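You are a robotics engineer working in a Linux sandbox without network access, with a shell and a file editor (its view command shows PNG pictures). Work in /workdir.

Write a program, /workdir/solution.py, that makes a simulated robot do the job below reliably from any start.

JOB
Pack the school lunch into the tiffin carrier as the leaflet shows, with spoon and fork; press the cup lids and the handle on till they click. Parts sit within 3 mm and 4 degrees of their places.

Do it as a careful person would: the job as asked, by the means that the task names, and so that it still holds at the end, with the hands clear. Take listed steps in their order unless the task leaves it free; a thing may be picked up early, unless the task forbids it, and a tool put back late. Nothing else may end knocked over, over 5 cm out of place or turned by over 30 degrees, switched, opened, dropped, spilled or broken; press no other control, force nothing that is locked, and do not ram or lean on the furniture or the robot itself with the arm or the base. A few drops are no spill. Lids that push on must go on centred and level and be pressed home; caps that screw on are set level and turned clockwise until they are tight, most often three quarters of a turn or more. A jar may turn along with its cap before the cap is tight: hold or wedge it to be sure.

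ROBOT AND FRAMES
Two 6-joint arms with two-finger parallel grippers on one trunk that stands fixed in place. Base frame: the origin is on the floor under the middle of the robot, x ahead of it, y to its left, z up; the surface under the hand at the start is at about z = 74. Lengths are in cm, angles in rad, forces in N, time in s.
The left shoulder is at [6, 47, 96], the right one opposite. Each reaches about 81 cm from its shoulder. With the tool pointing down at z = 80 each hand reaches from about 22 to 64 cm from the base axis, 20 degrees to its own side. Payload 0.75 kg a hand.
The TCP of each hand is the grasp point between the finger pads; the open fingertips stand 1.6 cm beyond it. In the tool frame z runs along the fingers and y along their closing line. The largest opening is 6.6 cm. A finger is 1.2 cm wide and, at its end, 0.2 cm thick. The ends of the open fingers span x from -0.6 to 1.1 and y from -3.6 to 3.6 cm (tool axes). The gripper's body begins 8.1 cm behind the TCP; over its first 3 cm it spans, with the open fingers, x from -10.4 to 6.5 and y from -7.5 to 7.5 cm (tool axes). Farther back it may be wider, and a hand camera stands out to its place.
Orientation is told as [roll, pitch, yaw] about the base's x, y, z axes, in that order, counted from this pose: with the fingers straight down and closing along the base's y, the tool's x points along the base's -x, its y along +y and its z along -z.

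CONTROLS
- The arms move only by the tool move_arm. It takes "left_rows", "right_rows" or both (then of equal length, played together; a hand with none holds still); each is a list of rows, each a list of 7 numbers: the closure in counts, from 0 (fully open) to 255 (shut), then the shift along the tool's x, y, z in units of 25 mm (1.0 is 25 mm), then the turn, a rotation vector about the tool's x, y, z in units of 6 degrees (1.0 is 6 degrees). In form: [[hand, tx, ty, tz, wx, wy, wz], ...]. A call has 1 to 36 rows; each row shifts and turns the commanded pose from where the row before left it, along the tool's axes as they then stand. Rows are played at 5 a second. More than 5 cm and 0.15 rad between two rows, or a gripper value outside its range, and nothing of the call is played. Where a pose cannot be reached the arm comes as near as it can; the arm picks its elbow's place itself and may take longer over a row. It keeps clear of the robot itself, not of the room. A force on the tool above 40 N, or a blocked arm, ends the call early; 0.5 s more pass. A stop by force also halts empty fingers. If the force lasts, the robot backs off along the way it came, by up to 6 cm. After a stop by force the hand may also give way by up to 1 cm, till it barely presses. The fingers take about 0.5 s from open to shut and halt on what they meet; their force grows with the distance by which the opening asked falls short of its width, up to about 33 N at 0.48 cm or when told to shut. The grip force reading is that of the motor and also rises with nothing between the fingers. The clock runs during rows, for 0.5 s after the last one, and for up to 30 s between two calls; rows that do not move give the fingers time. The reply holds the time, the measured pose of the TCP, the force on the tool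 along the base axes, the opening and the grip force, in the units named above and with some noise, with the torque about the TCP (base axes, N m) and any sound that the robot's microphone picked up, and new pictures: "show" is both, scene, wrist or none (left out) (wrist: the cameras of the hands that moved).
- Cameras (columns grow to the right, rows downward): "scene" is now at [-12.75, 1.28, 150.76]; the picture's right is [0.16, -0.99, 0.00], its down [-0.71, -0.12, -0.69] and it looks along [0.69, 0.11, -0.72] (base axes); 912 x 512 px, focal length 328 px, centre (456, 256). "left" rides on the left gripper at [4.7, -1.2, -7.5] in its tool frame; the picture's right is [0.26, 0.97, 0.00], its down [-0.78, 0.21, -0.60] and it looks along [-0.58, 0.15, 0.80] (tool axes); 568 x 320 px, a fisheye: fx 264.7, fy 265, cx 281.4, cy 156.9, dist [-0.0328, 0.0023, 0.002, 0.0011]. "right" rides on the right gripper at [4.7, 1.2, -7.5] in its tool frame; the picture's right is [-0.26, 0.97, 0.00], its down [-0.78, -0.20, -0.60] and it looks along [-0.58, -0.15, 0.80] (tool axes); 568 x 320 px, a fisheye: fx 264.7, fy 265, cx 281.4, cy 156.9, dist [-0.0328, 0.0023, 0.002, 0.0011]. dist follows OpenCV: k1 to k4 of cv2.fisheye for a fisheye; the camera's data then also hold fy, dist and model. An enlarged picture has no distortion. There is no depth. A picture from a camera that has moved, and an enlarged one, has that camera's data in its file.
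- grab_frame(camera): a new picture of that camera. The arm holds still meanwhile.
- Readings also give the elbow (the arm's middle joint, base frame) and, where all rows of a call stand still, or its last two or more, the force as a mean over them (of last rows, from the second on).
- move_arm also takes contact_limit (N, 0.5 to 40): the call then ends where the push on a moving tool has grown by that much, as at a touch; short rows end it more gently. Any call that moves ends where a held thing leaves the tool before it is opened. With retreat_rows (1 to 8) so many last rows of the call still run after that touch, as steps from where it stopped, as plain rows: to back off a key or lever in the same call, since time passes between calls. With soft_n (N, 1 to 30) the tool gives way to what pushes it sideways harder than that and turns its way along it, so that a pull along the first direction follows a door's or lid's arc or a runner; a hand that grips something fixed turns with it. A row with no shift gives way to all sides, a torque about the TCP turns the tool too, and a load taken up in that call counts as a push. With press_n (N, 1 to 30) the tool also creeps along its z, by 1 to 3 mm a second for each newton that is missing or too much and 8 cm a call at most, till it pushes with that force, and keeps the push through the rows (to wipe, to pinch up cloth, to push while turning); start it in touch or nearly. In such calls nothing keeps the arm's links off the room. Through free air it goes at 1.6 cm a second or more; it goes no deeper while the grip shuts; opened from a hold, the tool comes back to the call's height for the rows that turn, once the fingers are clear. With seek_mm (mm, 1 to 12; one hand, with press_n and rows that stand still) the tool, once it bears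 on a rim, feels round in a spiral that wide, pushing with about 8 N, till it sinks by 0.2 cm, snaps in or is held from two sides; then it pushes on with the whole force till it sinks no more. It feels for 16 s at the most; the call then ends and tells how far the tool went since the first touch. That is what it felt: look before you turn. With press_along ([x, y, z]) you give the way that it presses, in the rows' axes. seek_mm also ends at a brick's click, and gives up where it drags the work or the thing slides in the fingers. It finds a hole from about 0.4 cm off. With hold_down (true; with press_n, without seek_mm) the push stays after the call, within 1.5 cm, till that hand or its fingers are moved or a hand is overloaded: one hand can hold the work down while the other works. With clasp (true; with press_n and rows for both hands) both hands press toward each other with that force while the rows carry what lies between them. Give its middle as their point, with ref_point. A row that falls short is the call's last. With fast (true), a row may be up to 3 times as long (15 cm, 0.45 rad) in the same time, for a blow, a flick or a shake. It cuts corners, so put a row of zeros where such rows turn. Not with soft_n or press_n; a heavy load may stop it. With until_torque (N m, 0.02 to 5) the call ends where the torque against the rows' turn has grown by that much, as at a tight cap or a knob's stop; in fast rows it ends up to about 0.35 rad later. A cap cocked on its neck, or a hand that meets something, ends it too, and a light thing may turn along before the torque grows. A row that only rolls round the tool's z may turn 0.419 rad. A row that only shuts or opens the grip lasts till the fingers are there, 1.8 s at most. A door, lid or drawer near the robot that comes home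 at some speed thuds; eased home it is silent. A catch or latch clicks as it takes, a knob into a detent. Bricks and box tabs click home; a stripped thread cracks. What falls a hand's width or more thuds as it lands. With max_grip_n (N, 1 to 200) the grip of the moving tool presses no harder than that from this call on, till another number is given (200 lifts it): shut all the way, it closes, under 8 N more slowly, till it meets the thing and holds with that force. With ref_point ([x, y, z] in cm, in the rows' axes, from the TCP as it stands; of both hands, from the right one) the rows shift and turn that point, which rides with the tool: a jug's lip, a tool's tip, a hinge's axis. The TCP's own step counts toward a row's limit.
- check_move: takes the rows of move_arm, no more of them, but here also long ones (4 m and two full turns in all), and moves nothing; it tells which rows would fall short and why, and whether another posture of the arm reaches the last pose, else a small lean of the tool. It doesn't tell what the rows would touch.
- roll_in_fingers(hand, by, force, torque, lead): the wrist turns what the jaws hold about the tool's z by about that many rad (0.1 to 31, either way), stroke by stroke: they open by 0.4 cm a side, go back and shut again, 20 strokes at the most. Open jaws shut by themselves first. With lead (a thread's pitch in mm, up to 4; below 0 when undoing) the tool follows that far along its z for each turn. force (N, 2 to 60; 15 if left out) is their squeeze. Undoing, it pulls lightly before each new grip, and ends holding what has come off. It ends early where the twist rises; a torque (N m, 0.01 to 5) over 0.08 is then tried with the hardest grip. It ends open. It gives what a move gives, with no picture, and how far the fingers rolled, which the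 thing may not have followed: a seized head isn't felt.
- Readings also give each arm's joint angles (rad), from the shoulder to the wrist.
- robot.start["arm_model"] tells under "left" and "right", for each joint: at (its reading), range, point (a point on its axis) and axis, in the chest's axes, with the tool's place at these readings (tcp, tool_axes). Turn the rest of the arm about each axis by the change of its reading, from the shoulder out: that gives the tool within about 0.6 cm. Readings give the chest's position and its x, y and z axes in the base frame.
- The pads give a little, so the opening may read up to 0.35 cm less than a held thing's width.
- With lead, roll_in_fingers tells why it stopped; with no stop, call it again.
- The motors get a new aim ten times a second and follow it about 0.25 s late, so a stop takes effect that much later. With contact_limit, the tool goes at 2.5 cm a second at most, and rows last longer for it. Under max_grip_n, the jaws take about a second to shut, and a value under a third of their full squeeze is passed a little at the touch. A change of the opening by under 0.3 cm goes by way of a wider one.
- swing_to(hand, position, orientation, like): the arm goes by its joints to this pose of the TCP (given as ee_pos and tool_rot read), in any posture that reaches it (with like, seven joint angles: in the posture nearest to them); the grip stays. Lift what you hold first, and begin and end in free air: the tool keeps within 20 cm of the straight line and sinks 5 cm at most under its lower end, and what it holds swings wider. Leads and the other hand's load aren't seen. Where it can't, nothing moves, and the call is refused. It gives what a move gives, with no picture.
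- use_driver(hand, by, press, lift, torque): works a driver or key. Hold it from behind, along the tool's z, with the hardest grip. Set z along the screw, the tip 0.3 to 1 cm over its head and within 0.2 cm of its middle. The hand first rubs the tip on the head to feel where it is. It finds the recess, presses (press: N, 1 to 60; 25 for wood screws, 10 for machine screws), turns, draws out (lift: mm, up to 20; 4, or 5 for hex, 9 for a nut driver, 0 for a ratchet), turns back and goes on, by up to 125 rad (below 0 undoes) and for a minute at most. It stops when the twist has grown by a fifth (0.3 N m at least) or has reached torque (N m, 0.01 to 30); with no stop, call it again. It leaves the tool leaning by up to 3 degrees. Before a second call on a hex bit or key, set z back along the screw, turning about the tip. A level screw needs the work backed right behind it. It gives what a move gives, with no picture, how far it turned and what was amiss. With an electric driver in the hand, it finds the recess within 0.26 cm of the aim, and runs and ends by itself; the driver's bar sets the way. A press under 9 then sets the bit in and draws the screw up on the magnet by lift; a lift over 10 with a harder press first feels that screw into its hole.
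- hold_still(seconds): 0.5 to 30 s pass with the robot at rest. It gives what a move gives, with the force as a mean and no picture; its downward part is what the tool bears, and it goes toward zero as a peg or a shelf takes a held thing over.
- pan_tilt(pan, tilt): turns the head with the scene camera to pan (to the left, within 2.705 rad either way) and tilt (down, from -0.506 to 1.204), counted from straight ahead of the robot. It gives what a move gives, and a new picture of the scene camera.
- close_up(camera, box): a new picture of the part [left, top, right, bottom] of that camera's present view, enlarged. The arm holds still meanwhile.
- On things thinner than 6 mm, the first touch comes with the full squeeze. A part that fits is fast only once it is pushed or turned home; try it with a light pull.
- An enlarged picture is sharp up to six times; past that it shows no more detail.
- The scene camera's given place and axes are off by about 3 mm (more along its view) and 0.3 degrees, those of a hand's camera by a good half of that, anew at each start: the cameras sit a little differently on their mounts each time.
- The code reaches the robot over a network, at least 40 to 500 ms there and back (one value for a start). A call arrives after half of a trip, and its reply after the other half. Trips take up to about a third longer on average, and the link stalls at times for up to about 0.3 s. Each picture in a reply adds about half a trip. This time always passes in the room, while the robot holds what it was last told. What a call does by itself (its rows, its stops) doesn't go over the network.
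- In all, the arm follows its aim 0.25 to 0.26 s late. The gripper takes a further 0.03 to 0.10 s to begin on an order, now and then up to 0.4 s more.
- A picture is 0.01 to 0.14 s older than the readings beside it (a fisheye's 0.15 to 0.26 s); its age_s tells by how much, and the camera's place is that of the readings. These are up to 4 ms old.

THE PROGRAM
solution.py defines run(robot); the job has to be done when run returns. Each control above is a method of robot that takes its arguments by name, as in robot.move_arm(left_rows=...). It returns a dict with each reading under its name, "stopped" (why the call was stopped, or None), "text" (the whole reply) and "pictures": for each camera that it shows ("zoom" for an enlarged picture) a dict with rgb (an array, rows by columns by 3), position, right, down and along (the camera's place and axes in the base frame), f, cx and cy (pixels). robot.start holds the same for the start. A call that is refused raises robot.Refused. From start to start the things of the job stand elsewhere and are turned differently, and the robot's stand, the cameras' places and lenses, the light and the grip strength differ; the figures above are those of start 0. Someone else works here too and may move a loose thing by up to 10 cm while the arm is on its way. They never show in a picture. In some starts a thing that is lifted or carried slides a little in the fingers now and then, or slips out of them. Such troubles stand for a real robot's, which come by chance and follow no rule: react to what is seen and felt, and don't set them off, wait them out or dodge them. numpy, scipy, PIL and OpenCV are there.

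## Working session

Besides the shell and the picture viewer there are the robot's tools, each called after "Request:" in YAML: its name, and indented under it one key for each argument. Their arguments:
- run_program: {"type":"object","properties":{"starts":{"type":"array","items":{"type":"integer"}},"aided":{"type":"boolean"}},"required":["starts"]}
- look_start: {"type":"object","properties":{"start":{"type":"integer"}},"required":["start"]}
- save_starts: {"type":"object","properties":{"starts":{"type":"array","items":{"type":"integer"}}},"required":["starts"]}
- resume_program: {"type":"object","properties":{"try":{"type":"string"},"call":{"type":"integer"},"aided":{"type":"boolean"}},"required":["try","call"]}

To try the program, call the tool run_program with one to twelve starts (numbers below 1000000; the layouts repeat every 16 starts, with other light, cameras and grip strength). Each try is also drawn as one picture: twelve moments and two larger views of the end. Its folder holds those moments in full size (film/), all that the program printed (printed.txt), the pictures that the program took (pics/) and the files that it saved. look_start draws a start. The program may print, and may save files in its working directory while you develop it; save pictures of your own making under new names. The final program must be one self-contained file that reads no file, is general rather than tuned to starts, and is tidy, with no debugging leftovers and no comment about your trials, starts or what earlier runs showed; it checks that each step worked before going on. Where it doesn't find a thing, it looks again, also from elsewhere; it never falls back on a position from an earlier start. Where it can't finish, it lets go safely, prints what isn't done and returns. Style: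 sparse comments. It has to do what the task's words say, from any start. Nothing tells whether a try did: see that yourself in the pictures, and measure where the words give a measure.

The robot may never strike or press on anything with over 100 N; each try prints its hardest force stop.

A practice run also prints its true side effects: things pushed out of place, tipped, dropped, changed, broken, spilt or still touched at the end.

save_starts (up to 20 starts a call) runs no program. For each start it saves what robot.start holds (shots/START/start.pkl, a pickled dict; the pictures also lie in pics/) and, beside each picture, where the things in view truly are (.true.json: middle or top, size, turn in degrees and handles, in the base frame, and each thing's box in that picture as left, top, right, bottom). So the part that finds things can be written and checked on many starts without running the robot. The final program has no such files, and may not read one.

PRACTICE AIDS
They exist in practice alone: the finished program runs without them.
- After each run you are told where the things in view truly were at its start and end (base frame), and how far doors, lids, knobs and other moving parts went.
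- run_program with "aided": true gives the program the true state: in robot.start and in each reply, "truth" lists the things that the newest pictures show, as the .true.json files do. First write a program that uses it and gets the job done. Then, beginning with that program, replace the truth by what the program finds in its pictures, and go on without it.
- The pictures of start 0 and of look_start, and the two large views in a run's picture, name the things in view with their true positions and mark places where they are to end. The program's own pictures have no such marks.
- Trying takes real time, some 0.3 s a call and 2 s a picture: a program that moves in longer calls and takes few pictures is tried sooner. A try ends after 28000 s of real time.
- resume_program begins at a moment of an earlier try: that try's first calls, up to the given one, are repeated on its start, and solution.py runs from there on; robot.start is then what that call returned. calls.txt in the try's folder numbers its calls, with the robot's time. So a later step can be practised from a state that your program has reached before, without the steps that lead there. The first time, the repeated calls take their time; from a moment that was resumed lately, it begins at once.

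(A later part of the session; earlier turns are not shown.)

Request:
run_program:
  starts: [130,131,132,133,134,135,136]

```text
start 130: the program ran to its end; ended at 874 s after 648 calls; force stops 0; side effects: none; picture: runs/038_start130/film.png
truly, at the start (base frame, cm): tiffin carrier frame middle [52.9, 22.5, 83.8], turned -90.0 degrees; noodle tin middle [55.1, 38.8, 76.8], turned 94.0 degrees; plain tin middle [57.8, 54.4, 76.8], turned 83.0 degrees; divided tin middle [56.4, 5.9, 76.8], turned 104.0 degrees; tiffin carrier lid middle [59.3, -10.5, 75.4], turned 102.0 degrees; boiled egg half middle [34.5, 38.4, 75.3], turned -90.0 degrees; boiled egg half middle [35.9, 48.8, 75.3], turned -148.0 degrees; sweet rice fritter middle [31.1, 25.8, 75.4], turned -62.0 degrees; sweet rice fritter middle [29.2, 42.3, 75.6], turned 97.0 degrees; sweet rice fritter middle [32.7, 60.1, 75.4], turned -64.0 degrees; sweet rice fritter middle [63.2, 20.8, 75.4], turned -119.0 degrees; stew cup middle [42.6, 10.3, 75.5], turned 68.0 degrees; sauce cup middle [43.8, -0.3, 75.5], turned 78.0 degrees; tiffin spoon middle [35.0, -11.8, 81.1], turned -88.0 degrees; tiffin fork middle [41.4, -11.6, 81.1], turned -88.0 degrees; carrier handle middle [41.7, 22.0, 76.4], turned -100.0 degrees
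truly, at the end (base frame, cm): tiffin carrier frame middle [53.1, 22.4, 83.8], turned -89.0 degrees; noodle tin middle [53.1, 22.4, 77.2], turned 177.0 degrees; plain tin middle [53.1, 22.4, 82.2], turned 3.0 degrees; divided tin middle [53.1, 22.4, 87.2], turned 91.0 degrees; tiffin carrier lid middle [53.1, 22.3, 90.8], turned 175.0 degrees; tiffin spoon middle [53.0, 30.0, 89.0], turned -89.0 degrees; tiffin fork middle [53.2, 14.8, 89.0], turned -89.0 degrees; carrier handle middle [53.1, 22.4, 94.7], turned 91.0 degrees; fine-holed die middle [34.4, -33.9, 76.3], turned 90.0 degrees; threaded spindle middle [34.4, -50.0, 79.6], turned 90.0 degrees; wide-holed die middle [34.4, -42.1, 76.3], turned 90.0 degrees; star die middle [34.4, -25.7, 76.3], turned 90.0 degrees; wooden die board middle [34.4, -37.5, 75.8], turned -90.0 degrees; brass thumb nut middle [42.4, -31.5, 74.7], turned 90.0 degrees; rice dough roll middle [45.9, -22.0, 77.1], turned 90.0 degrees; three-legged press stand middle [53.8, -37.5, 78.7], turned -90.0 degrees
Trying again: the left arm was stopped: stopped in row 8 (left hand): the held thing left the tool; the commanded pose is now the measured one.
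The lunch is packed.

start 131: the program ran to its end; ended at 898 s after 608 calls; force stops 0; side effects: none; picture: runs/038_start131/film.png
truly, at the start (base frame, cm): tiffin carrier frame middle [52.9, 22.5, 83.8], turned -90.0 degrees; noodle tin middle [59.5, 38.7, 76.8], turned 89.0 degrees; plain tin middle [56.0, 53.4, 76.8], turned 98.0 degrees; divided tin middle [59.1, 5.7, 76.8], turned 106.0 degrees; tiffin carrier lid middle [59.4, -11.0, 75.4], turned 88.0 degrees; boiled egg half middle [30.5, 30.1, 75.0], turned -145.0 degrees; boiled egg half middle [47.3, 34.8, 75.0], turned -93.0 degrees; sweet rice fritter middle [28.8, 44.6, 75.4], turned 18.0 degrees; sweet rice fritter middle [32.6, 38.1, 75.9], turned 105.0 degrees; sweet rice fritter middle [37.8, 48.5, 75.8], turned -54.0 degrees; sweet rice fritter middle [32.5, 60.0, 75.4], turned -30.0 degrees; stew cup middle [32.7, 2.2, 75.5], turned -165.0 degrees; sauce cup middle [44.4, 5.8, 75.5], turned 37.0 degrees; tiffin spoon middle [34.7, -8.1, 81.1], turned -89.0 degrees; tiffin fork middle [41.1, -8.0, 81.1], turned -89.0 degrees; carrier handle middle [40.6, 23.1, 76.4], turned 85.0 degrees
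truly, at the end (base frame, cm): tiffin carrier frame middle [52.8, 22.4, 83.8], turned -91.0 degrees; noodle tin middle [52.8, 22.3, 77.2], turned 18.0 degrees; plain tin middle [52.8, 22.3, 82.2], turned 6.0 degrees; divided tin middle [52.8, 22.3, 87.2], turned 89.0 degrees; tiffin carrier lid middle [52.8, 22.4, 90.8], turned 157.0 degrees; tiffin spoon middle [53.0, 30.0, 89.0], turned -92.0 degrees; tiffin fork middle [52.4, 14.6, 89.0], turned -91.0 degrees; carrier handle middle [52.8, 22.4, 94.7], turned 89.0 degrees; fine-holed die middle [34.4, -33.9, 76.3], turned 90.0 degrees; threaded spindle middle [34.4, -50.0, 79.6], turned 90.0 degrees; wide-holed die middle [34.4, -42.1, 76.3], turned 90.0 degrees; star die middle [34.4, -25.7, 76.3], turned 90.0 degrees; wooden die board middle [34.4, -37.5, 75.8], turned -90.0 degrees; brass thumb nut middle [42.4, -31.5, 74.7], turned 90.0 degrees; rice dough roll middle [45.9, -22.0, 77.1], turned 90.0 degrees; three-legged press stand middle [53.8, -37.5, 78.7], turned -90.0 degrees
Trying again: the left arm was stopped: stopped in row 6 (left hand): the held thing left the tool; the commanded pose is now the measured one.
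Trying again: the fork seems to be out of reach.
Trying again: the fork seems to be out of reach.
Trying again: the fork seems to be out of reach.
Trying again: the fork seems to be out of reach.
Trying again: the fork seems to be out of reach.
Trying again: the fork seems to be out of reach.
Trying again: the fork seems to be out of reach.
Trying again: the fork seems to be out of reach.
Trying again: the fork seems to be out of reach.
Stopping: the fork does not get to its place.
Not packed: fork.

start 132: the program ran to its end; ended at 934 s after 612 calls; force stops 0; side effects: none; picture: runs/038_start132/film.png
truly, at the start (base frame, cm): tiffin carrier frame middle [52.9, 22.5, 83.8], turned -90.0 degrees; noodle tin middle [59.8, 40.2, 76.8], turned 87.0 degrees; plain tin middle [53.7, 55.7, 76.8], turned 93.0 degrees; divided tin middle [61.1, 5.1, 76.8], turned 102.0 degrees; tiffin carrier lid middle [50.0, -10.0, 75.4], turned 91.0 degrees; boiled egg half middle [48.9, 38.9, 75.0], turned 88.0 degrees; boiled egg half middle [29.5, 26.8, 75.0], turned -84.0 degrees; sweet rice fritter middle [34.5, 53.3, 75.8], turned -73.0 degrees; sweet rice fritter middle [43.7, 28.9, 75.4], turned -165.0 degrees; sweet rice fritter middle [40.6, 57.3, 75.6], turned -60.0 degrees; sweet rice fritter middle [29.1, 35.5, 75.4], turned -84.0 degrees; stew cup middle [39.2, 12.3, 75.5], turned -173.0 degrees; sauce cup middle [32.7, 3.8, 75.5], turned -47.0 degrees; tiffin spoon middle [33.5, -7.8, 81.1], turned -72.0 degrees; tiffin fork middle [39.6, -5.8, 81.1], turned -72.0 degrees; carrier handle middle [36.6, 25.3, 76.4], turned 73.0 degrees
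truly, at the end (base frame, cm): tiffin carrier frame middle [52.7, 22.6, 83.8], turned -90.0 degrees; noodle tin middle [52.8, 22.6, 77.2], turned 20.0 degrees; plain tin middle [52.7, 22.6, 82.2], turned 3.0 degrees; divided tin middle [52.8, 22.6, 87.2], turned 90.0 degrees; tiffin carrier lid middle [52.7, 22.6, 90.8], turned 101.0 degrees; stew cup middle [52.7, 25.4, 81.7], turned -33.0 degrees; tiffin spoon middle [52.8, 30.4, 89.0], turned -90.0 degrees; tiffin fork middle [52.7, 14.8, 89.0], turned -90.0 degrees; carrier handle middle [52.7, 22.6, 94.7], turned 90.0 degrees; fine-holed die middle [34.4, -33.9, 76.3], turned 90.0 degrees; threaded spindle middle [34.4, -50.0, 79.6], turned 90.0 degrees; wide-holed die middle [34.4, -42.1, 76.3], turned 90.0 degrees; star die middle [34.4, -25.7, 76.3], turned 90.0 degrees; wooden die board middle [34.4, -37.5, 75.8], turned -90.0 degrees; brass thumb nut middle [42.4, -31.5, 74.7], turned 90.0 degrees; rice dough roll middle [45.9, -22.0, 77.1], turned 90.0 degrees
Trying again: the right arm was stopped: stopped in row 8 (right hand): the held thing left the tool; the commanded pose is now the measured one.
The lunch is packed.

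start 133: the program ran to its end; ended at 806 s after 626 calls; force stops 0; side effects: none; picture: runs/038_start133/film.png
truly, at the start (base frame, cm): tiffin carrier frame middle [57.6, 27.2, 83.8], turned 175.0 degrees; noodle tin middle [57.9, 43.6, 76.8], turned -84.0 degrees; plain tin middle [60.1, 59.5, 76.8], turned 1.0 degrees; divided tin middle [55.6, 11.2, 76.8], turned 114.0 degrees; tiffin carrier lid middle [52.7, -4.5, 75.4], turned 95.0 degrees; boiled egg half middle [36.4, 58.3, 75.3], turned -5.0 degrees; boiled egg half middle [39.3, 51.2, 75.3], turned 98.0 degrees; sweet rice fritter middle [29.2, 57.5, 75.6], turned 84.0 degrees; sweet rice fritter middle [34.2, 27.4, 75.4], turned -70.0 degrees; sweet rice fritter middle [31.5, 35.3, 75.4], turned -62.0 degrees; sweet rice fritter middle [48.1, 42.5, 75.4], turned 95.0 degrees; stew cup middle [40.9, 18.9, 75.5], turned 89.0 degrees; sauce cup middle [43.6, 6.5, 75.5], turned 90.0 degrees; tiffin spoon middle [35.7, -2.4, 81.1], turned -104.0 degrees; tiffin fork middle [41.9, -4.0, 81.1], turned -104.0 degrees; carrier handle middle [43.2, 30.6, 76.4], turned -63.0 degrees
truly, at the end (base frame, cm): tiffin carrier frame middle [58.0, 27.1, 83.8], turned 176.0 degrees; noodle tin middle [58.0, 27.1, 77.2], turned -96.0 degrees; plain tin middle [57.9, 27.1, 82.2], turned -27.0 degrees; divided tin middle [57.8, 27.1, 87.2], turned 176.0 degrees; tiffin carrier lid middle [57.9, 27.1, 90.8], turned 91.0 degrees; tiffin spoon middle [50.7, 27.6, 89.0], turned 176.0 degrees; tiffin fork middle [65.7, 26.4, 89.0], turned -5.0 degrees; carrier handle middle [58.0, 27.1, 94.7], turned -4.0 degrees; threaded spindle middle [34.4, -45.0, 79.6], turned 90.0 degrees; wide-holed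 die middle [34.4, -37.1, 76.3], turned 90.0 degrees; fine-holed die middle [34.4, -28.9, 76.3], turned 90.0 degrees; wooden die board middle [34.4, -32.5, 75.8], turned -90.0 degrees; star die middle [34.4, -20.7, 76.3], turned 90.0 degrees; brass thumb nut middle [42.4, -26.5, 74.7], turned 90.0 degrees; press crank middle [43.4, -47.4, 76.5], turned -90.0 degrees; three-legged press stand middle [53.8, -32.5, 78.7], turned -90.0 degrees
Trying again: the left arm was stopped: stopped in row 8 (left hand): the held thing left the tool; the commanded pose is now the measured one.
The lunch is packed.

start 134: the program ran to its end; ended at 769 s after 462 calls; force stops 0; side effects: none; picture: runs/038_start134/film.png
truly, at the start (base frame, cm): tiffin carrier frame middle [53.6, 23.1, 83.8], turned -88.0 degrees; noodle tin middle [60.4, 39.4, 76.8], turned 90.0 degrees; plain tin middle [52.9, 53.4, 76.8], turned 91.0 degrees; divided tin middle [57.9, 5.5, 76.8], turned 110.0 degrees; tiffin carrier lid middle [52.4, -9.0, 75.4], turned 90.0 degrees; boiled egg half middle [41.1, 10.1, 75.0], turned 167.0 degrees; boiled egg half middle [37.2, 38.0, 75.3], turned -179.0 degrees; sweet rice fritter middle [32.0, 25.1, 75.4], turned -6.0 degrees; sweet rice fritter middle [38.7, 44.6, 75.8], turned 49.0 degrees; sweet rice fritter middle [32.6, 60.4, 75.4], turned -36.0 degrees; sweet rice fritter middle [39.0, 51.7, 75.8], turned -73.0 degrees; stew cup middle [45.9, 2.7, 75.5], turned 66.0 degrees; sauce cup middle [33.4, -16.2, 75.5], turned -153.0 degrees; tiffin spoon middle [34.2, -8.2, 81.1], turned -90.0 degrees; tiffin fork middle [40.6, -8.2, 81.1], turned -90.0 degrees; carrier handle middle [39.6, 23.1, 76.4], turned -84.0 degrees
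truly, at the end (base frame, cm): tiffin carrier frame middle [53.7, 23.0, 83.8], turned -88.0 degrees; noodle tin middle [53.8, 22.9, 77.2], turned 172.0 degrees; plain tin middle [53.8, 22.9, 82.2], turned 17.0 degrees; divided tin middle [53.8, 22.9, 87.2], turned 93.0 degrees; tiffin carrier lid middle [44.6, -1.0, 77.2], turned 93.0 degrees; sweet rice fritter middle [55.9, 25.3, 86.6], turned -92.0 degrees; sweet rice fritter middle [56.1, 20.9, 86.6], turned -178.0 degrees; sweet rice fritter middle [51.5, 25.0, 86.6], turned -42.0 degrees; sweet rice fritter middle [51.7, 20.7, 86.6], turned -20.0 degrees; tiffin spoon middle [34.2, -8.2, 81.1], turned -90.0 degrees; tiffin fork middle [40.6, -8.3, 81.1], turned -90.0 degrees; carrier handle middle [39.6, 23.1, 76.4], turned -84.0 degrees; fine-holed die middle [34.4, -33.9, 76.3], turned 90.0 degrees; threaded spindle middle [34.4, -50.0, 79.6], turned 90.0 degrees; wide-holed die middle [34.4, -42.1, 76.3], turned 90.0 degrees; star die middle [34.4, -25.7, 76.3], turned 90.0 degrees
Trying again: the right arm was stopped: stopped in row 11 (right hand): the held thing left the tool; the commanded pose is now the measured one.
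Trying again: the lid seems to be out of reach.
Trying again: the lid seems to be out of reach.
Trying again: the lid seems to be out of reach.
Trying again: the lid seems to be out of reach.
Trying again: the lid seems to be out of reach.
Trying again: the lid seems to be out of reach.
Trying again: the lid seems to be out of reach.
Trying again: the lid seems to be out of reach.
Trying again: the lid seems to be out of reach.
Stopping: the lid does not get to its place.
Not packed: lid, handle, spoon, fork.

start 135: the program ran to its end; ended at 965 s after 664 calls; force stops 0; side effects: none; picture: runs/038_start135/film.png
truly, at the start (base frame, cm): tiffin carrier frame middle [54.1, 22.6, 83.8], turned -89.0 degrees; noodle tin middle [55.5, 39.5, 76.8], turned 85.0 degrees; plain tin middle [59.5, 53.3, 76.8], turned 89.0 degrees; divided tin middle [57.9, 5.5, 76.8], turned 110.0 degrees; tiffin carrier lid middle [61.2, -11.2, 75.4], turned 89.0 degrees; boiled egg half middle [34.4, 48.6, 75.3], turned -99.0 degrees; boiled egg half middle [33.1, 32.4, 75.0], turned -26.0 degrees; sweet rice fritter middle [28.7, 46.9, 75.4], turned 178.0 degrees; sweet rice fritter middle [34.8, 20.1, 75.4], turned 14.0 degrees; sweet rice fritter middle [48.9, 58.4, 75.4], turned 64.0 degrees; sweet rice fritter middle [40.9, 45.0, 75.8], turned -60.0 degrees; stew cup middle [42.0, 8.7, 75.5], turned 61.0 degrees; sauce cup middle [34.3, -17.3, 75.5], turned -151.0 degrees; tiffin spoon middle [30.8, -9.6, 81.1], turned -89.0 degrees; tiffin fork middle [37.2, -9.5, 81.1], turned -89.0 degrees; carrier handle middle [43.9, 21.6, 76.4], turned -85.0 degrees
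truly, at the end (base frame, cm): tiffin carrier frame middle [54.1, 22.6, 83.8], turned -89.0 degrees; noodle tin middle [54.0, 22.6, 77.2], turned -51.0 degrees; plain tin middle [54.1, 22.6, 82.2], turned 22.0 degrees; divided tin middle [54.1, 22.6, 87.2], turned 91.0 degrees; tiffin carrier lid middle [54.2, 22.6, 90.8], turned 174.0 degrees; boiled egg half middle [51.6, 22.6, 78.1], turned -87.0 degrees; sweet rice fritter middle [51.9, 24.6, 86.6], turned 57.0 degrees; stew cup middle [54.1, 25.3, 81.7], turned -166.0 degrees; tiffin spoon middle [54.0, 30.4, 89.0], turned -89.0 degrees; tiffin fork middle [54.2, 14.8, 89.0], turned -89.0 degrees; carrier handle middle [54.1, 22.6, 94.7], turned -89.0 degrees; fine-holed die middle [34.4, -33.9, 76.3], turned 90.0 degrees; threaded spindle middle [34.4, -50.0, 79.6], turned 90.0 degrees; wide-holed die middle [34.4, -42.1, 76.3], turned 90.0 degrees; star die middle [34.4, -25.7, 76.3], turned 90.0 degrees; wooden die board middle [34.4, -37.5, 75.8], turned -90.0 degrees
Trying again: the right arm was stopped: stopped in row 8 (right hand): the held thing left the tool; the commanded pose is now the measured one.
The lunch is packed.

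start 136: the program ran to its end; ended at 1071 s after 614 calls; force stops 0; side effects: none; picture: runs/038_start136/film.png
truly, at the start (base frame, cm): tiffin carrier frame middle [50.7, 22.1, 83.8], turned 6.0 degrees; noodle tin middle [57.1, 39.4, 76.8], turned 97.0 degrees; plain tin middle [56.1, 54.3, 76.8], turned 96.0 degrees; divided tin middle [61.2, 6.7, 76.8], turned 101.0 degrees; tiffin carrier lid middle [52.7, -9.2, 75.4], turned 89.0 degrees; boiled egg half middle [37.7, 27.0, 75.0], turned 108.0 degrees; boiled egg half middle [35.8, 36.7, 75.3], turned 130.0 degrees; sweet rice fritter middle [41.4, 60.2, 75.4], turned -141.0 degrees; sweet rice fritter middle [46.9, 38.8, 75.4], turned -102.0 degrees; sweet rice fritter middle [33.7, 45.7, 75.8], turned 143.0 degrees; sweet rice fritter middle [30.7, 28.9, 75.4], turned 103.0 degrees; stew cup middle [44.4, 8.5, 75.5], turned 98.0 degrees; sauce cup middle [34.5, -14.8, 75.5], turned 72.0 degrees; tiffin spoon middle [35.6, -8.0, 81.1], turned -91.0 degrees; tiffin fork middle [42.0, -8.1, 81.1], turned -91.0 degrees; carrier handle middle [33.5, 19.2, 76.4], turned -9.0 degrees
truly, at the end (base frame, cm): tiffin carrier frame middle [50.7, 22.1, 83.8], turned 6.0 degrees; noodle tin middle [50.8, 22.1, 77.2], turned 93.0 degrees; plain tin middle [50.7, 22.2, 82.2], turned 65.0 degrees; divided tin middle [50.7, 22.2, 87.2], turned -174.0 degrees; tiffin carrier lid middle [50.7, 22.1, 90.8], turned 135.0 degrees; tiffin spoon middle [42.9, 21.4, 89.0], turned 6.0 degrees; tiffin fork middle [58.4, 22.9, 89.0], turned -175.0 degrees; carrier handle middle [50.7, 22.1, 94.7], turned -174.0 degrees; fine-holed die middle [34.4, -33.9, 76.3], turned 90.0 degrees; threaded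 spindle middle [34.4, -50.0, 79.6], turned 90.0 degrees; wide-holed die middle [34.4, -42.1, 76.3], turned 90.0 degrees; star die middle [34.4, -25.7, 76.3], turned 90.0 degrees; wooden die board middle [34.4, -37.5, 75.8], turned -90.0 degrees; brass thumb nut middle [42.4, -31.5, 74.7], turned 90.0 degrees; rice dough roll middle [45.9, -22.0, 77.1], turned 90.0 degrees; three-legged press stand middle [53.9, -37.5, 78.7], turned -90.0 degrees
The lunch is packed.
```

View /workdir/runs/038_start131/film.png

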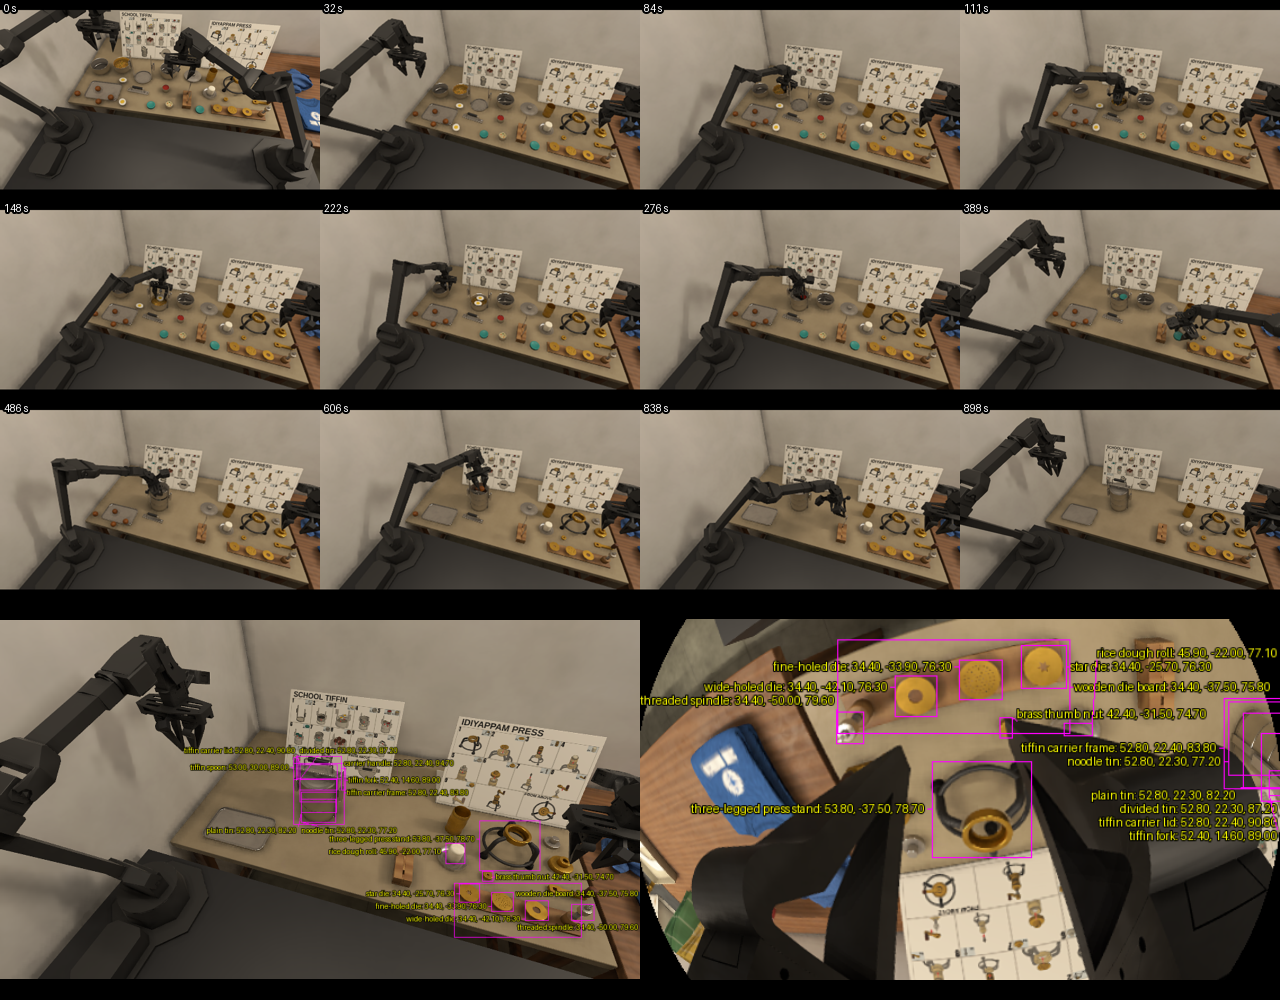

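View /workdir/runs/038_start134/film.png

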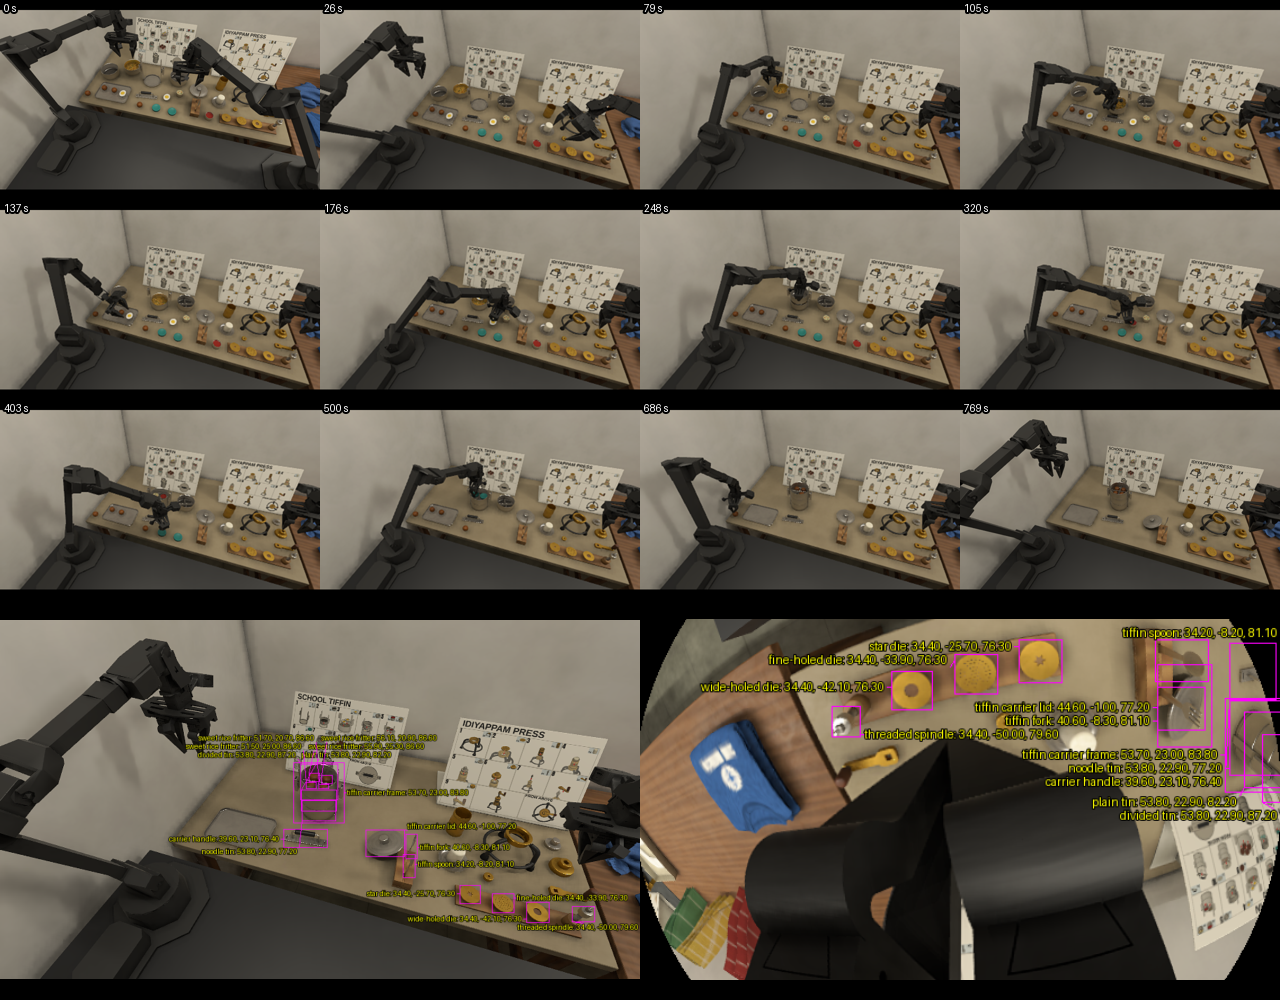

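```bash
cd /workdir; wc -l src/*.py; cat runs/038_start131/printed.txt; tail -120 runs/038_start131/calls.txt | cut -c1-220; ls runs/038_start131/pics | tail -50
```

```text
    99 src/a_geom.py
   287 src/b_shapes.py
   280 src/c_arm.py
   283 src/d_vision.py
   220 src/e_find.py
   195 src/f_world.py
   364 src/g_plan.py
   605 src/h_job.py
  2333 total
Trying again: the left arm was stopped: stopped in row 6 (left hand): the held thing left the tool; the commanded pose is now the measured one.
Trying again: the fork seems to be out of reach.
Trying again: the fork seems to be out of reach.
Trying again: the fork seems to be out of reach.
Trying again: the fork seems to be out of reach.
Trying again: the fork seems to be out of reach.
Trying again: the fork seems to be out of reach.
Trying again: the fork seems to be out of reach.
Trying again: the fork seems to be out of reach.
Trying again: the fork seems to be out of reach.
Stopping: the fork does not get to its place.
Not packed: fork.
489 740.2 s move_arm
490 741.8 s move_arm
491 741.9 s grab_frame
492 742.2 s close_up
493 742.5 s grab_frame
494 742.7 s close_up
495 745.1 s move_arm
496 746.1 s move_arm
497 747.2 s move_arm
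498 749.2 s move_arm
499 751.5 s move_arm
500 751.6 s grab_frame
501 751.9 s close_up
502 755.6 s move_arm
503 755.8 s grab_frame
504 756.0 s close_up
505 757.3 s move_arm
506 758.5 s move_arm
507 759.5 s move_arm
508 759.7 s grab_frame
509 760.0 s close_up
510 761.2 s move_arm
511 763.2 s move_arm
512 763.4 s grab_frame
513 763.6 s close_up
514 765.5 s move_arm
515 766.9 s move_arm
516 768.0 s move_arm
517 769.3 s move_arm
518 771.3 s move_arm
519 771.5 s grab_frame
520 771.7 s close_up
521 776.6 s move_arm
522 777.8 s move_arm
523 778.0 s grab_frame
524 778.2 s close_up
525 778.5 s grab_frame
526 778.7 s close_up
527 780.9 s move_arm
528 781.9 s move_arm
529 783.0 s move_arm
530 784.6 s move_arm
531 787.1 s move_arm
532 787.3 s grab_frame
533 787.5 s close_up
534 793.7 s move_arm
535 793.9 s grab_frame
536 794.1 s close_up
537 795.5 s move_arm
538 796.6 s move_arm
539 797.6 s move_arm
540 798.7 s move_arm
541 800.5 s move_arm
542 802.2 s move_arm
543 803.3 s move_arm
544 803.4 s grab_frame
545 803.7 s close_up
546 804.9 s move_arm
547 805.9 s move_arm
548 807.0 s move_arm
549 808.1 s move_arm
550 809.2 s move_arm
551 810.3 s move_arm
552 812.4 s move_arm
553 812.5 s grab_frame
554 812.8 s close_up
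555 814.3 s move_arm
556 816.2 s move_arm
557 818.1 s move_arm
558 819.9 s move_arm
559 822.4 s move_arm
560 823.7 s move_arm
561 825.7 s move_arm
562 825.9 s grab_frame
563 826.1 s close_up
564 834.7 s move_arm
565 835.7 s move_arm
566 835.9 s grab_frame
567 836.1 s close_up
568 836.4 s grab_frame
569 836.6 s close_up
570 837.9 s move_arm
571 840.0 s move_arm
572 841.1 s move_arm
573 842.1 s move_arm
574 843.8 s move_arm
575 846.0 s move_arm
576 846.2 s grab_frame
577 846.4 s close_up
578 849.6 s move_arm
579 849.8 s grab_frame
580 850.1 s close_up
581 852.3 s move_arm
582 853.5 s move_arm
583 854.6 s move_arm
584 855.6 s move_arm
585 857.3 s move_arm
586 858.3 s move_arm
587 858.5 s grab_frame
588 858.7 s close_up
589 859.9 s move_arm
590 862.0 s move_arm
591 862.1 s grab_frame
592 862.4 s close_up
593 864.0 s move_arm
594 865.9 s move_arm
595 867.7 s move_arm
596 868.9 s move_arm
597 871.4 s move_arm
598 872.3 s swing_to
599 872.5 s close_up
600 880.3 s move_arm
601 880.4 s close_up
602 882.8 s close_up
603 885.4 s close_up
604 887.8 s close_up
605 890.3 s close_up
606 892.7 s close_up
607 895.1 s close_up
608 897.6 s close_up
599_left.json
599_left.png
600_zoom.json
600_zoom.png
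608_left.json
608_left.png
609_zoom.json
609_zoom.png
612_left.json
612_left.png
613_zoom.json
613_zoom.png
614_left.json
614_left.png
615_zoom.json
615_zoom.png
623_left.json
623_left.png
624_zoom.json
624_zoom.png
626_left.json
626_left.png
627_zoom.json
627_zoom.png
634_left.json
634_left.png
635_zoom.json
635_zoom.png
638_left.json
638_left.png
639_zoom.json
639_zoom.png
646_zoom.json
646_zoom.png
648_zoom.json
648_zoom.png
649_zoom.json
649_zoom.png
651_zoom.json
651_zoom.png
652_zoom.json
652_zoom.png
653_zoom.json
653_zoom.png
654_zoom.json
654_zoom.png
655_zoom.json
655_zoom.png
656_zoom.json
656_zoom.png
```

```bash
cd /workdir; cat src/h_job.py | head -330
```

```text
# ---------------------------------------------------------------- handling

PARKED = {"left": (30, 46, 112), "right": (30, -35, 105)}
# Poses from which a hand's camera sees the table: place, yaw, and lean about the base's y and x.
LOOKOUTS = {"left": [(27, 45, 100, -0.5, -0.6, -0.1), (54, 32, 99, 1.8, 0.6, -0.4), (54, 29, 102, 1.7, -0.6, -0.3),
                     (47, 19, 100, 1.2, 0.6, 0.3), (44, 26, 99, -1.6, -0.4, -0.4), (45, 43, 100, -2.0, 0.6, -0.5),
                     (44, 15, 100, -2.0, 0.5, 0.4), (27, 9, 100, -0.3, -0.5, 0.4)],
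            "right": [(32, -9, 99, 0.1, -0.5, 0.2), (48, -14, 103, -0.3, 0.6, 0.5), (36, -14, 100, 1.4, 0.0, 0.5),
                      (30, 2, 102, 2.3, -0.6, 0.1), (31, -13, 100, 1.8, 0.6, -0.4), (28, -20, 100, 2.5, -0.4, -0.3)]}
# Offsets at which a part that lands on a rim feels for its opening.
FEELERS = (0, 0), (0, 0), (0.15, 0), (-0.15, 0), (0, 0.18), (0, -0.18), (0.17, 0.17), (-0.17, -0.17), (0.17, -0.17), (-0.17, 0.17)
GRIP_SPREAD = np.array([0.15, 0.1, 0.15, 0.012, 0.02, 0.012])
STACKED = Entry(1.2, ((0, 5), (0, -5)), 0.6, follows=0.3)
STOOD = Entry(4.6, (), 3.0, (0, 0.6, 1.2))
PUSHES = 8, 14, 20, 26, 32
# A grip that lets a spoon or fork turn in the fingers as its slot guides it.
LIGHT = 5
# The farthest from the left shoulder that the frame can be packed.
HANDY = 57.2


class Hands:
    """Taking things and putting them down."""

    def __init__(self, robot):
        self.link = Link(robot)
        self.arms = self.left, self.right = Arm(self.link, "left"), Arm(self.link, "right")
        self.world = World(self.link, self.arms)

    def travel(self, arm, T, gap=None):
        """Takes the hand through free air to a pose; empty fingers go to the gap where they have room for that."""
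        goal, space = arm.joints(arm.reaching(T), 0.12), Space(self.world, arm)
        if gap is not None and min(space.room(goal, width) for width in np.linspace(arm.gap, gap, 4)[:3]) < 0:
            self.park(arm)
            arm.open(gap)
            gap = None
        demands = [(1.4, 2), (1.4, 6)] * bool(arm.load) + [(1.4,), (0.6,), (0.2,)]
        route = next(filter(None, (space.route(goal, arm.gap, *demand) for demand in demands)), None)
        if not route:
            raise Trouble(f"there is no free way for the {arm.side} arm")
        arm.way_out = []
        arm.follow(route[0], np.clip(1.5 * route[1], 0.8, 3.5))
        arm.nudge = np.eye(4)
        if gap is not None:
            arm.open(gap)

    def park(self, arm):
        T = flat(*PARKED[arm.side]) @ DOWN
        if np.linalg.norm(arm.pose()[:3, 3] - T[:3, 3]) > 6:
            self.travel(arm, T)

    def lookouts(self, arm):
        """Takes the hand to each of its lookouts that is free."""
        if arm is self.left and self.world.open_tin() and self.overlook(arm, self.world.open_tin()):
            yield
        for x, y, z, yaw, pitch, roll in LOOKOUTS[arm.side]:
            T = flat(x, y, z, yaw) @ turn(1, pitch) @ turn(0, roll) @ DOWN
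            if arm.joints(T) is not None and Space(self.world, arm).room(arm.joints(T), arm.gap) > 2:
                self.travel(arm, T)
                yield

    def pointing(self, arm, thing, back, gap, leans):
        """The handiest pose in which the fingers point down at a thing from this far back; None if there is none."""
        space, top = Space(self.world, arm, [thing]), level(thing.pose) @ shift(z=thing.shape.height)
        tools = [top @ turn(2, np.radians(yaw)) @ turn(1, lean) @ DOWN @ shift(-0.27, 0, -TIP - back) for yaw in AROUND for lean in leans]
        marks = [space.ease([(T, gap), (T @ shift(z=-2), gap)]) - 4 * T[2, 2] + 0.1 * T[:3, 0] @ arm.pose()[:3, 0] for T in tools]
        return tools[np.argmax(marks)] if max(marks) > NO else None

    def overlook(self, arm, thing):
        """Takes the open hand to where its camera has a clear view of a thing, if it can."""
        T = self.pointing(arm, thing, 5.5, FULL_GAP, (0, 0.25, -0.25, 0.5, -0.5))
        if T is not None:
            self.travel(arm, T, FULL_GAP)
        return T is not None

    def take(self, arm, thing, hold, lift=CRUISE):
        world = self.world
        world.snags.append(thing.pose @ hold.tool)
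        self.travel(arm, hold.approach(thing.pose)[0], hold.wide)
        if world.refresh(arm, [world.hand(arm), world.scene()]) or thing.lost:
            raise Trouble("something has been moved")
        aloft, near, _ = hold.approach(thing.pose)
        arm.way_out, arm.hold = [aloft], hold
        if np.linalg.norm(untwist(inv(arm.pose()) @ near)[:3]) > 0.5:
            arm.move(near)
        views, group = world.close_views(arm, thing), world.standing(thing)
        world.fit(arm, views, [group], 0.2)
        if group.shows() and not still_there(views, group, world.things):
            group.undo()
            thing.lost = True
            world.find_again(thing, views)
            raise Trouble(f"the {thing.kind} is not where it was")
        near, on = map(arm.reaching, hold.approach(thing.pose)[1:])
        above = arm.reaching(shift(z=lift) @ on)
        arm.way_out.append(near)
        arm.settle(near, close=0.15, height=0.4, lean=0.03, yaw=0.03)
        arm.move(on, 1.0, False)
        if arm.miss(on)[2] < -0.6:
            raise Trouble(f"the fingers met something at the {thing.kind}")
        arm.settle(on, close=0.12, height=0.12, lean=0.025, yaw=0.025, tries=3)
        if lift < CRUISE and arm.miss(on)[2] < -0.28:
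            raise Trouble(f"the fingers met something at the {thing.kind}")
        if thing.kind in CUTLERY and thing.lies():
            arm.move(shift(z=-0.35) @ on, 0.5, False)
        arm.shut(hold.grip.force)
        if not -0.55 < arm.gap - hold.width < 0.35:
            raise Trouble(f"the {thing.kind} is not between the fingers")
        arm.load, arm.grip, thing.packed = thing, inv(arm.pose()) @ thing.pose, False
        arm.grip[1, 3] = inv(hold.tool)[1, 3]
        arm.way_out = [above]
        *via, lifted = Space(world, arm).lifting(on, lift)
        arm.move(lifted, via=via)
        arm.way_out = [lifted]
        self.sight(arm)
        world.snags.pop()

    def sight(self, arm, about=(), reach=0.5):
        """Measures how the load sits in the fingers, and where the things about it are."""
        world, load = self.world, arm.load
        world.loads()
        views = world.close_views(arm, load)
        doubtful = []
        for doubt, reach in ((1, reach), (4, 0.7), (8, 1.4)):
            held = Loose([load], GRIP_SPREAD * (doubt if load in doubtful else 1), arm.pose())
            groups = [world.standing(thing, 0.12 * (doubt if thing in doubtful else 1)) for thing in about]
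            if load.kind in CUTLERY:
                held = Loose([load], np.r_[[held.spread[0]] * 3, [held.spread[4]] * 2, 0.002], load.pose @ shift(z=arm.hold.grip.z))
            world.fit(arm, views, [held, *groups], reach)
            doubtful = [group.things[0] for group in (held, *groups)
                        if group.support < 0.5 and group.shows() or np.abs(group.errors / group.spread).max() > 2.5]
            if not doubtful:
                return
        for group in groups:
            if group.support < 0.35 and group.shows():
                group.undo()
                group.things[0].lost = True
                raise Trouble(f"the {group.things[0].kind} is not where it was")
        if held.support < 0.25:
            raise Slipped(f"the {load.kind} is not in the fingers")

    def bring(self, arm, pose, point=(0, 0, 0), **limits):
        """Takes the load straight to a pose, with care for where its `point` is."""
        T = arm.carrying(pose)
        if np.abs(arm.miss(T)[:3]).max() > 0.3:
            arm.move(T, 1.0)
        arm.settle(T, apply(arm.grip, point), **limits)

    def way_in(self, arm, place):
        arm.hold = arm.hold.as_found(arm.grip, 0.08 if place.entry.drops[0] else 0.3)
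        return next(filter(None, (place.best(Space(self.world, arm, give=give), arm.hold)[1] for give in (0, 0.15))), None)

    def keep_clear(self, arm, pose):
        """Makes sure that the hand still has room with its load at this pose, if that has slid."""
        planned, arm.hold = arm.hold, arm.hold.as_found(arm.grip)
        if arm.hold is not planned and Space(self.world, arm, give=0.2).room(arm.joints(arm.carrying(pose), 0.12), arm.gap) < 0:
            raise Trouble(f"the {arm.load.kind} has slid in the fingers")

    def footing(self, place):
        """The things by which a place is found."""
        things = place.frame, place.frame is self.world.frame() and self.world.open_tin(), place.base and place.base.thing
        return [thing for thing in dict.fromkeys(things) if thing and thing is not place.thing]

    def put(self, arm, place, way):
        world, thing, entry = self.world, arm.load, place.entry
        about, place.astray = self.footing(place), np.zeros(2)
        if not place.near:
            self.travel(arm, arm.carrying(place.way(*way)[0]))
            if not about and world.refresh(arm, [world.hand(arm), world.scene()]):
                raise Trouble("something has been moved")
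            self.sight(arm, about)
            self.keep_clear(arm, place.way(*way)[-1])
            for pose in place.way(*way)[:-1]:
                self.bring(arm, pose, close=0.12, height=0.25)
        arm.way_out = [arm.carrying(place.way(*way)[-2])]
        if not any(self.lower(arm, place, way, about, aside) for aside in FEELERS[:6 if entry == STACKED else None]):
            if entry != STACKED:
                raise Trouble(f"the {thing.kind} does not go into its place")
            # It may sit otherwise in the fingers than it seems: it is set down as it is, to be looked at and taken anew.
            arm.move(arm.carrying(place.way(*way)[-1] @ shift(z=0.3)), 0.5, False)
        if entry.clicks:
            arm.shut(200)
            self.push(arm, thing, arm.grip[:3, 3])
        world.loads()
        thing.packed, arm.load = place.frame is world.frame(), None
        thing.pose = place.rest(way[0])
        arm.way_out = [arm.pose(arm.goal) @ shift(z=-arm.hold.back)]
        arm.open(arm.gap + arm.hold.grip.loose + 0.2)
        arm.move(arm.way_out.pop(), 1.0)

    def lower(self, arm, place, way, about, aside):
        """Lowers the load into its place; lifts it again and tells so if it lands on a rim."""
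        entry, aside = place.entry, aside - place.astray

        def pose(z):
            return shift(*place.pose[:3, :3] @ (*aside, z)) @ place.way(*way[:2], 0)[-1]

        def descend(z, speed):
            T = arm.carrying(pose(z))
            arm.move(T, speed, False)
            return z - arm.miss(T, arm.grip[:3, 3])[2]

        hover = min(entry.rise, max(entry.guide + 0.35, way[2] + 0.7))
        if about:
            self.bring(arm, pose(hover), close=0.15, height=0.25)
            self.sight(arm, about, 0.25)
            self.keep_clear(arm, pose(way[2]))
        if entry.guide:
            self.bring(arm, pose(hover), close=0.07, yaw=0.012 if entry.guide > 1 else 0.025)
        if entry.guide > 1:
            reached = descend(entry.guide - 0.9, 0.4)
            self.sight(arm, about, 0.4)
            _, height, lean, _ = place.error(arm.load)
            if entry.clicks and reached > entry.guide - 0.45:
                place.touch(arm.load, self.world.whole.eye)
            if max(reached, height) > entry.guide - 0.45 or lean > 0.06:
                arm.move(shift(z=1.4) @ arm.pose(arm.goal))
                return False
        if entry.guide > 2:
            arm.shut(LIGHT)
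            if any(descend(z, 0.5) > max(z + 0.6, 1.5) for z in np.arange(entry.guide - 2, way[2] + 0.5, -1)):
                arm.move(arm.carrying(pose(hover)), 0.7)
                arm.shut(arm.hold.grip.force)
                return False
        if about and not entry.guide:
            self.bring(arm, pose(way[2] + 0.05), close=0.08, height=0.12, yaw=0.025, tries=6 if way[2] > 0.5 else 3)
        elif descend(way[2] - 0.25 * (not way[2]), 0.5) > 0.6 * entry.guide > 0:
            arm.move(arm.carrying(pose(hover)))
            return False
        if entry.guide == STACKED.guide:
            self.centre(arm, place.frame)
        return True

    def centre(self, arm, frame):
        """Eases a seated part toward the frame's axis, within its play, so that the stack does not drift."""
        off = (frame.pose - arm.pose() @ arm.grip)[:2, 3]
        if np.hypot(*off) > 0.1:
            step = shift(*unit(off) * min(np.hypot(*off), 0.18), 0.18)
            arm.settle(step @ arm.pose(), arm.grip[:3, 3], close=0.06, tries=3)

    def push(self, arm, thing, point):
        """Pushes down, harder and harder, till the thing clicks home."""
        for arm.push, arm.push_point in itertools.product(PUSHES, [point]):
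            if self.link.clicked:
                break
            arm.send([arm.command(arm.goal)])
        arm.push = 0
        arm.send([arm.command(arm.goal)])
        thing.clicked = self.link.clicked

    def press(self, arm, thing):
        """Presses a thing home with the fingertips."""
        T = self.pointing(arm, thing, 0, 0, (0, -0.2, 0.2))
        if T is None:
            raise Trouble(f"the {thing.kind} can't be reached to press it")
        self.travel(arm, shift(z=3) @ T, 0)
        arm.way_out = [shift(z=3) @ T]
        arm.move(shift(z=0.5) @ T)
        arm.settle(shift(z=0.5) @ T, (0.27, 0, TIP))
        self.link.clicked = False
        arm.move(shift(z=-0.3) @ T, 0.4, False)
        self.push(arm, thing, (0.27, 0, TIP))
        arm.move(arm.way_out.pop())

    def free_places(self, thing, turned):
        """Free places on the table, the handiest first; for an upright spoon or fork, the free slots of the stand."""
        world, shape, chosen = self.world, thing.shape, []
        others = [other for other in world.things if other is not thing]
        if thing.kind in CUTLERY and not thing.lies():
            slots = [Place(thing.kind, offset, STOOD, stand) for stand in world.all("stand") for offset in SLOTS]
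            return [slot for slot in slots if all(apart(slot.pose, piece.pose) > 2 for piece in others if piece.kind in CUTLERY)]
        taken = cKDTree(np.vstack([world.clutter] + [other.dots() for other in others])[:, :2])
        spots = np.stack(np.meshgrid(np.arange(30, 62.0), np.arange(-8, 58.0), TABLE + 0.4), -1).reshape(-1, 3)
        for other in others:
            spots = spots[other.shape.hull.distance(apply(inv(other.pose), spots)) > 0]
        reach, moved, to_frame = (np.linalg.norm((spots - point)[:, :2], axis=1)
                                  for point in (self.left.shoulder, thing.pose[:3, 3], world.frame().pose[:3, 3]))
        if thing.kind == "frame":
            costs = 0.25 * np.maximum(reach - 52, 0) + 0.2 * moved + 2 * (moved > 4.2) + 99 * (reach > HANDY - 2)
        else:
            costs = 0.25 * np.maximum(reach - 48, 0) + 0.05 * moved + 0.5 * np.maximum(16 + 4 * thing.lies() - to_frame, 0)
        tilt = LIES[thing.kind] if thing.lies() else np.eye(4)
        if thing.kind == "handle" and thing.lies() and turned:
            # It is let go on the edge of its plate, and rights itself.
            tilt = shift(z=0.5) @ turn(0, 0.35)
        footprint, options = np.unique((apply(tilt, shape.dots) * [2, 2, 0]).round(), axis=0) / 2, []
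        turns = 1 if thing.lies() else shape.turns
        for yaw in np.arange(0, 2 * np.pi / turns, np.pi / 4) if turns and turned else [yaw_of(thing.pose)]:
            dots = (spots[:, None] + apply(turn(2, yaw), footprint))[..., :2]
            room = np.min([taken.query(dots, distance_upper_bound=4)[0], dots[..., 0] - FRONT, world.wall - dots[..., 1]], axis=(0, 2))
            options += [(cost - min(free, 4), yaw, *spot[:2]) for cost, free, spot in zip(costs, room, spots) if free > 1.2 and cost < 9]
        for _, yaw, x, y in sorted(options):
            if all(np.hypot(x - other[1], y - other[2]) > 4 or yaw != other[0] for other in chosen):
                chosen.append((yaw, x, y))
        entry = Entry(CRUISE, drops=(0, 0.5, 1.0) if thing.kind in CUTLERY else (0,))
        return [Place(thing.kind, flat(x, y, yaw=yaw), entry, tilt=tilt) for yaw, x, y in chosen[:30]]

    def set_down(self, arm):
        for place in (place for turned in (True, False) for place in self.free_places(arm.load, turned)):
            way = self.way_in(arm, place)
            if way:
                return self.put(arm, place, way)
        raise GiveUp(f"there is no room to set the {arm.load.kind} down")

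    def takers(self, thing, stack=(), give=0.0, least=NO):
        """The spaces of the arms that can get at a thing."""
        spaces = (Space(self.world, arm, [thing], stack, give) for arm in self.arms)
        return [space for space in spaces if choose_hold(space, thing)[0] > least]

    def relay(self, thing, place=None, direct=NO, stack=()):
        """Sets a thing down where the left hand can take it to its place past the stack, and tells whether it did so:
        not if there is no way with a better mark than the direct one. A thing with no place isn't turned."""
        best, marks, later = (direct,), {}, Space(self.world, self.left, [thing], stack)
        takers = self.takers(thing) or self.takers(thing, give=0.3)
        for tried, stop in enumerate(self.free_places(thing, bool(place)) if takers else []):
            stop.yaws = stop.yaws if place else [0]
            onward = choose_hold(later, thing, place, stop.rest(), marks=marks)[0] if place else -0.2 * tried
            for space in takers if onward > best[0] else []:
                mark, hold = choose_hold(space, thing, stop)
                best = max(best, (mark + onward, space.arm, hold, stop), key=first)
            if tried >= (9 if thing.shape.turns else 2) and best[0] > NO:
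                break
        if best[0] == direct:
            return False
        _, arm, hold, stop = best
        if arm is self.right:
            self.park(self.left)
        self.take(arm, thing, hold)
        way = self.way_in(arm, stop)
```

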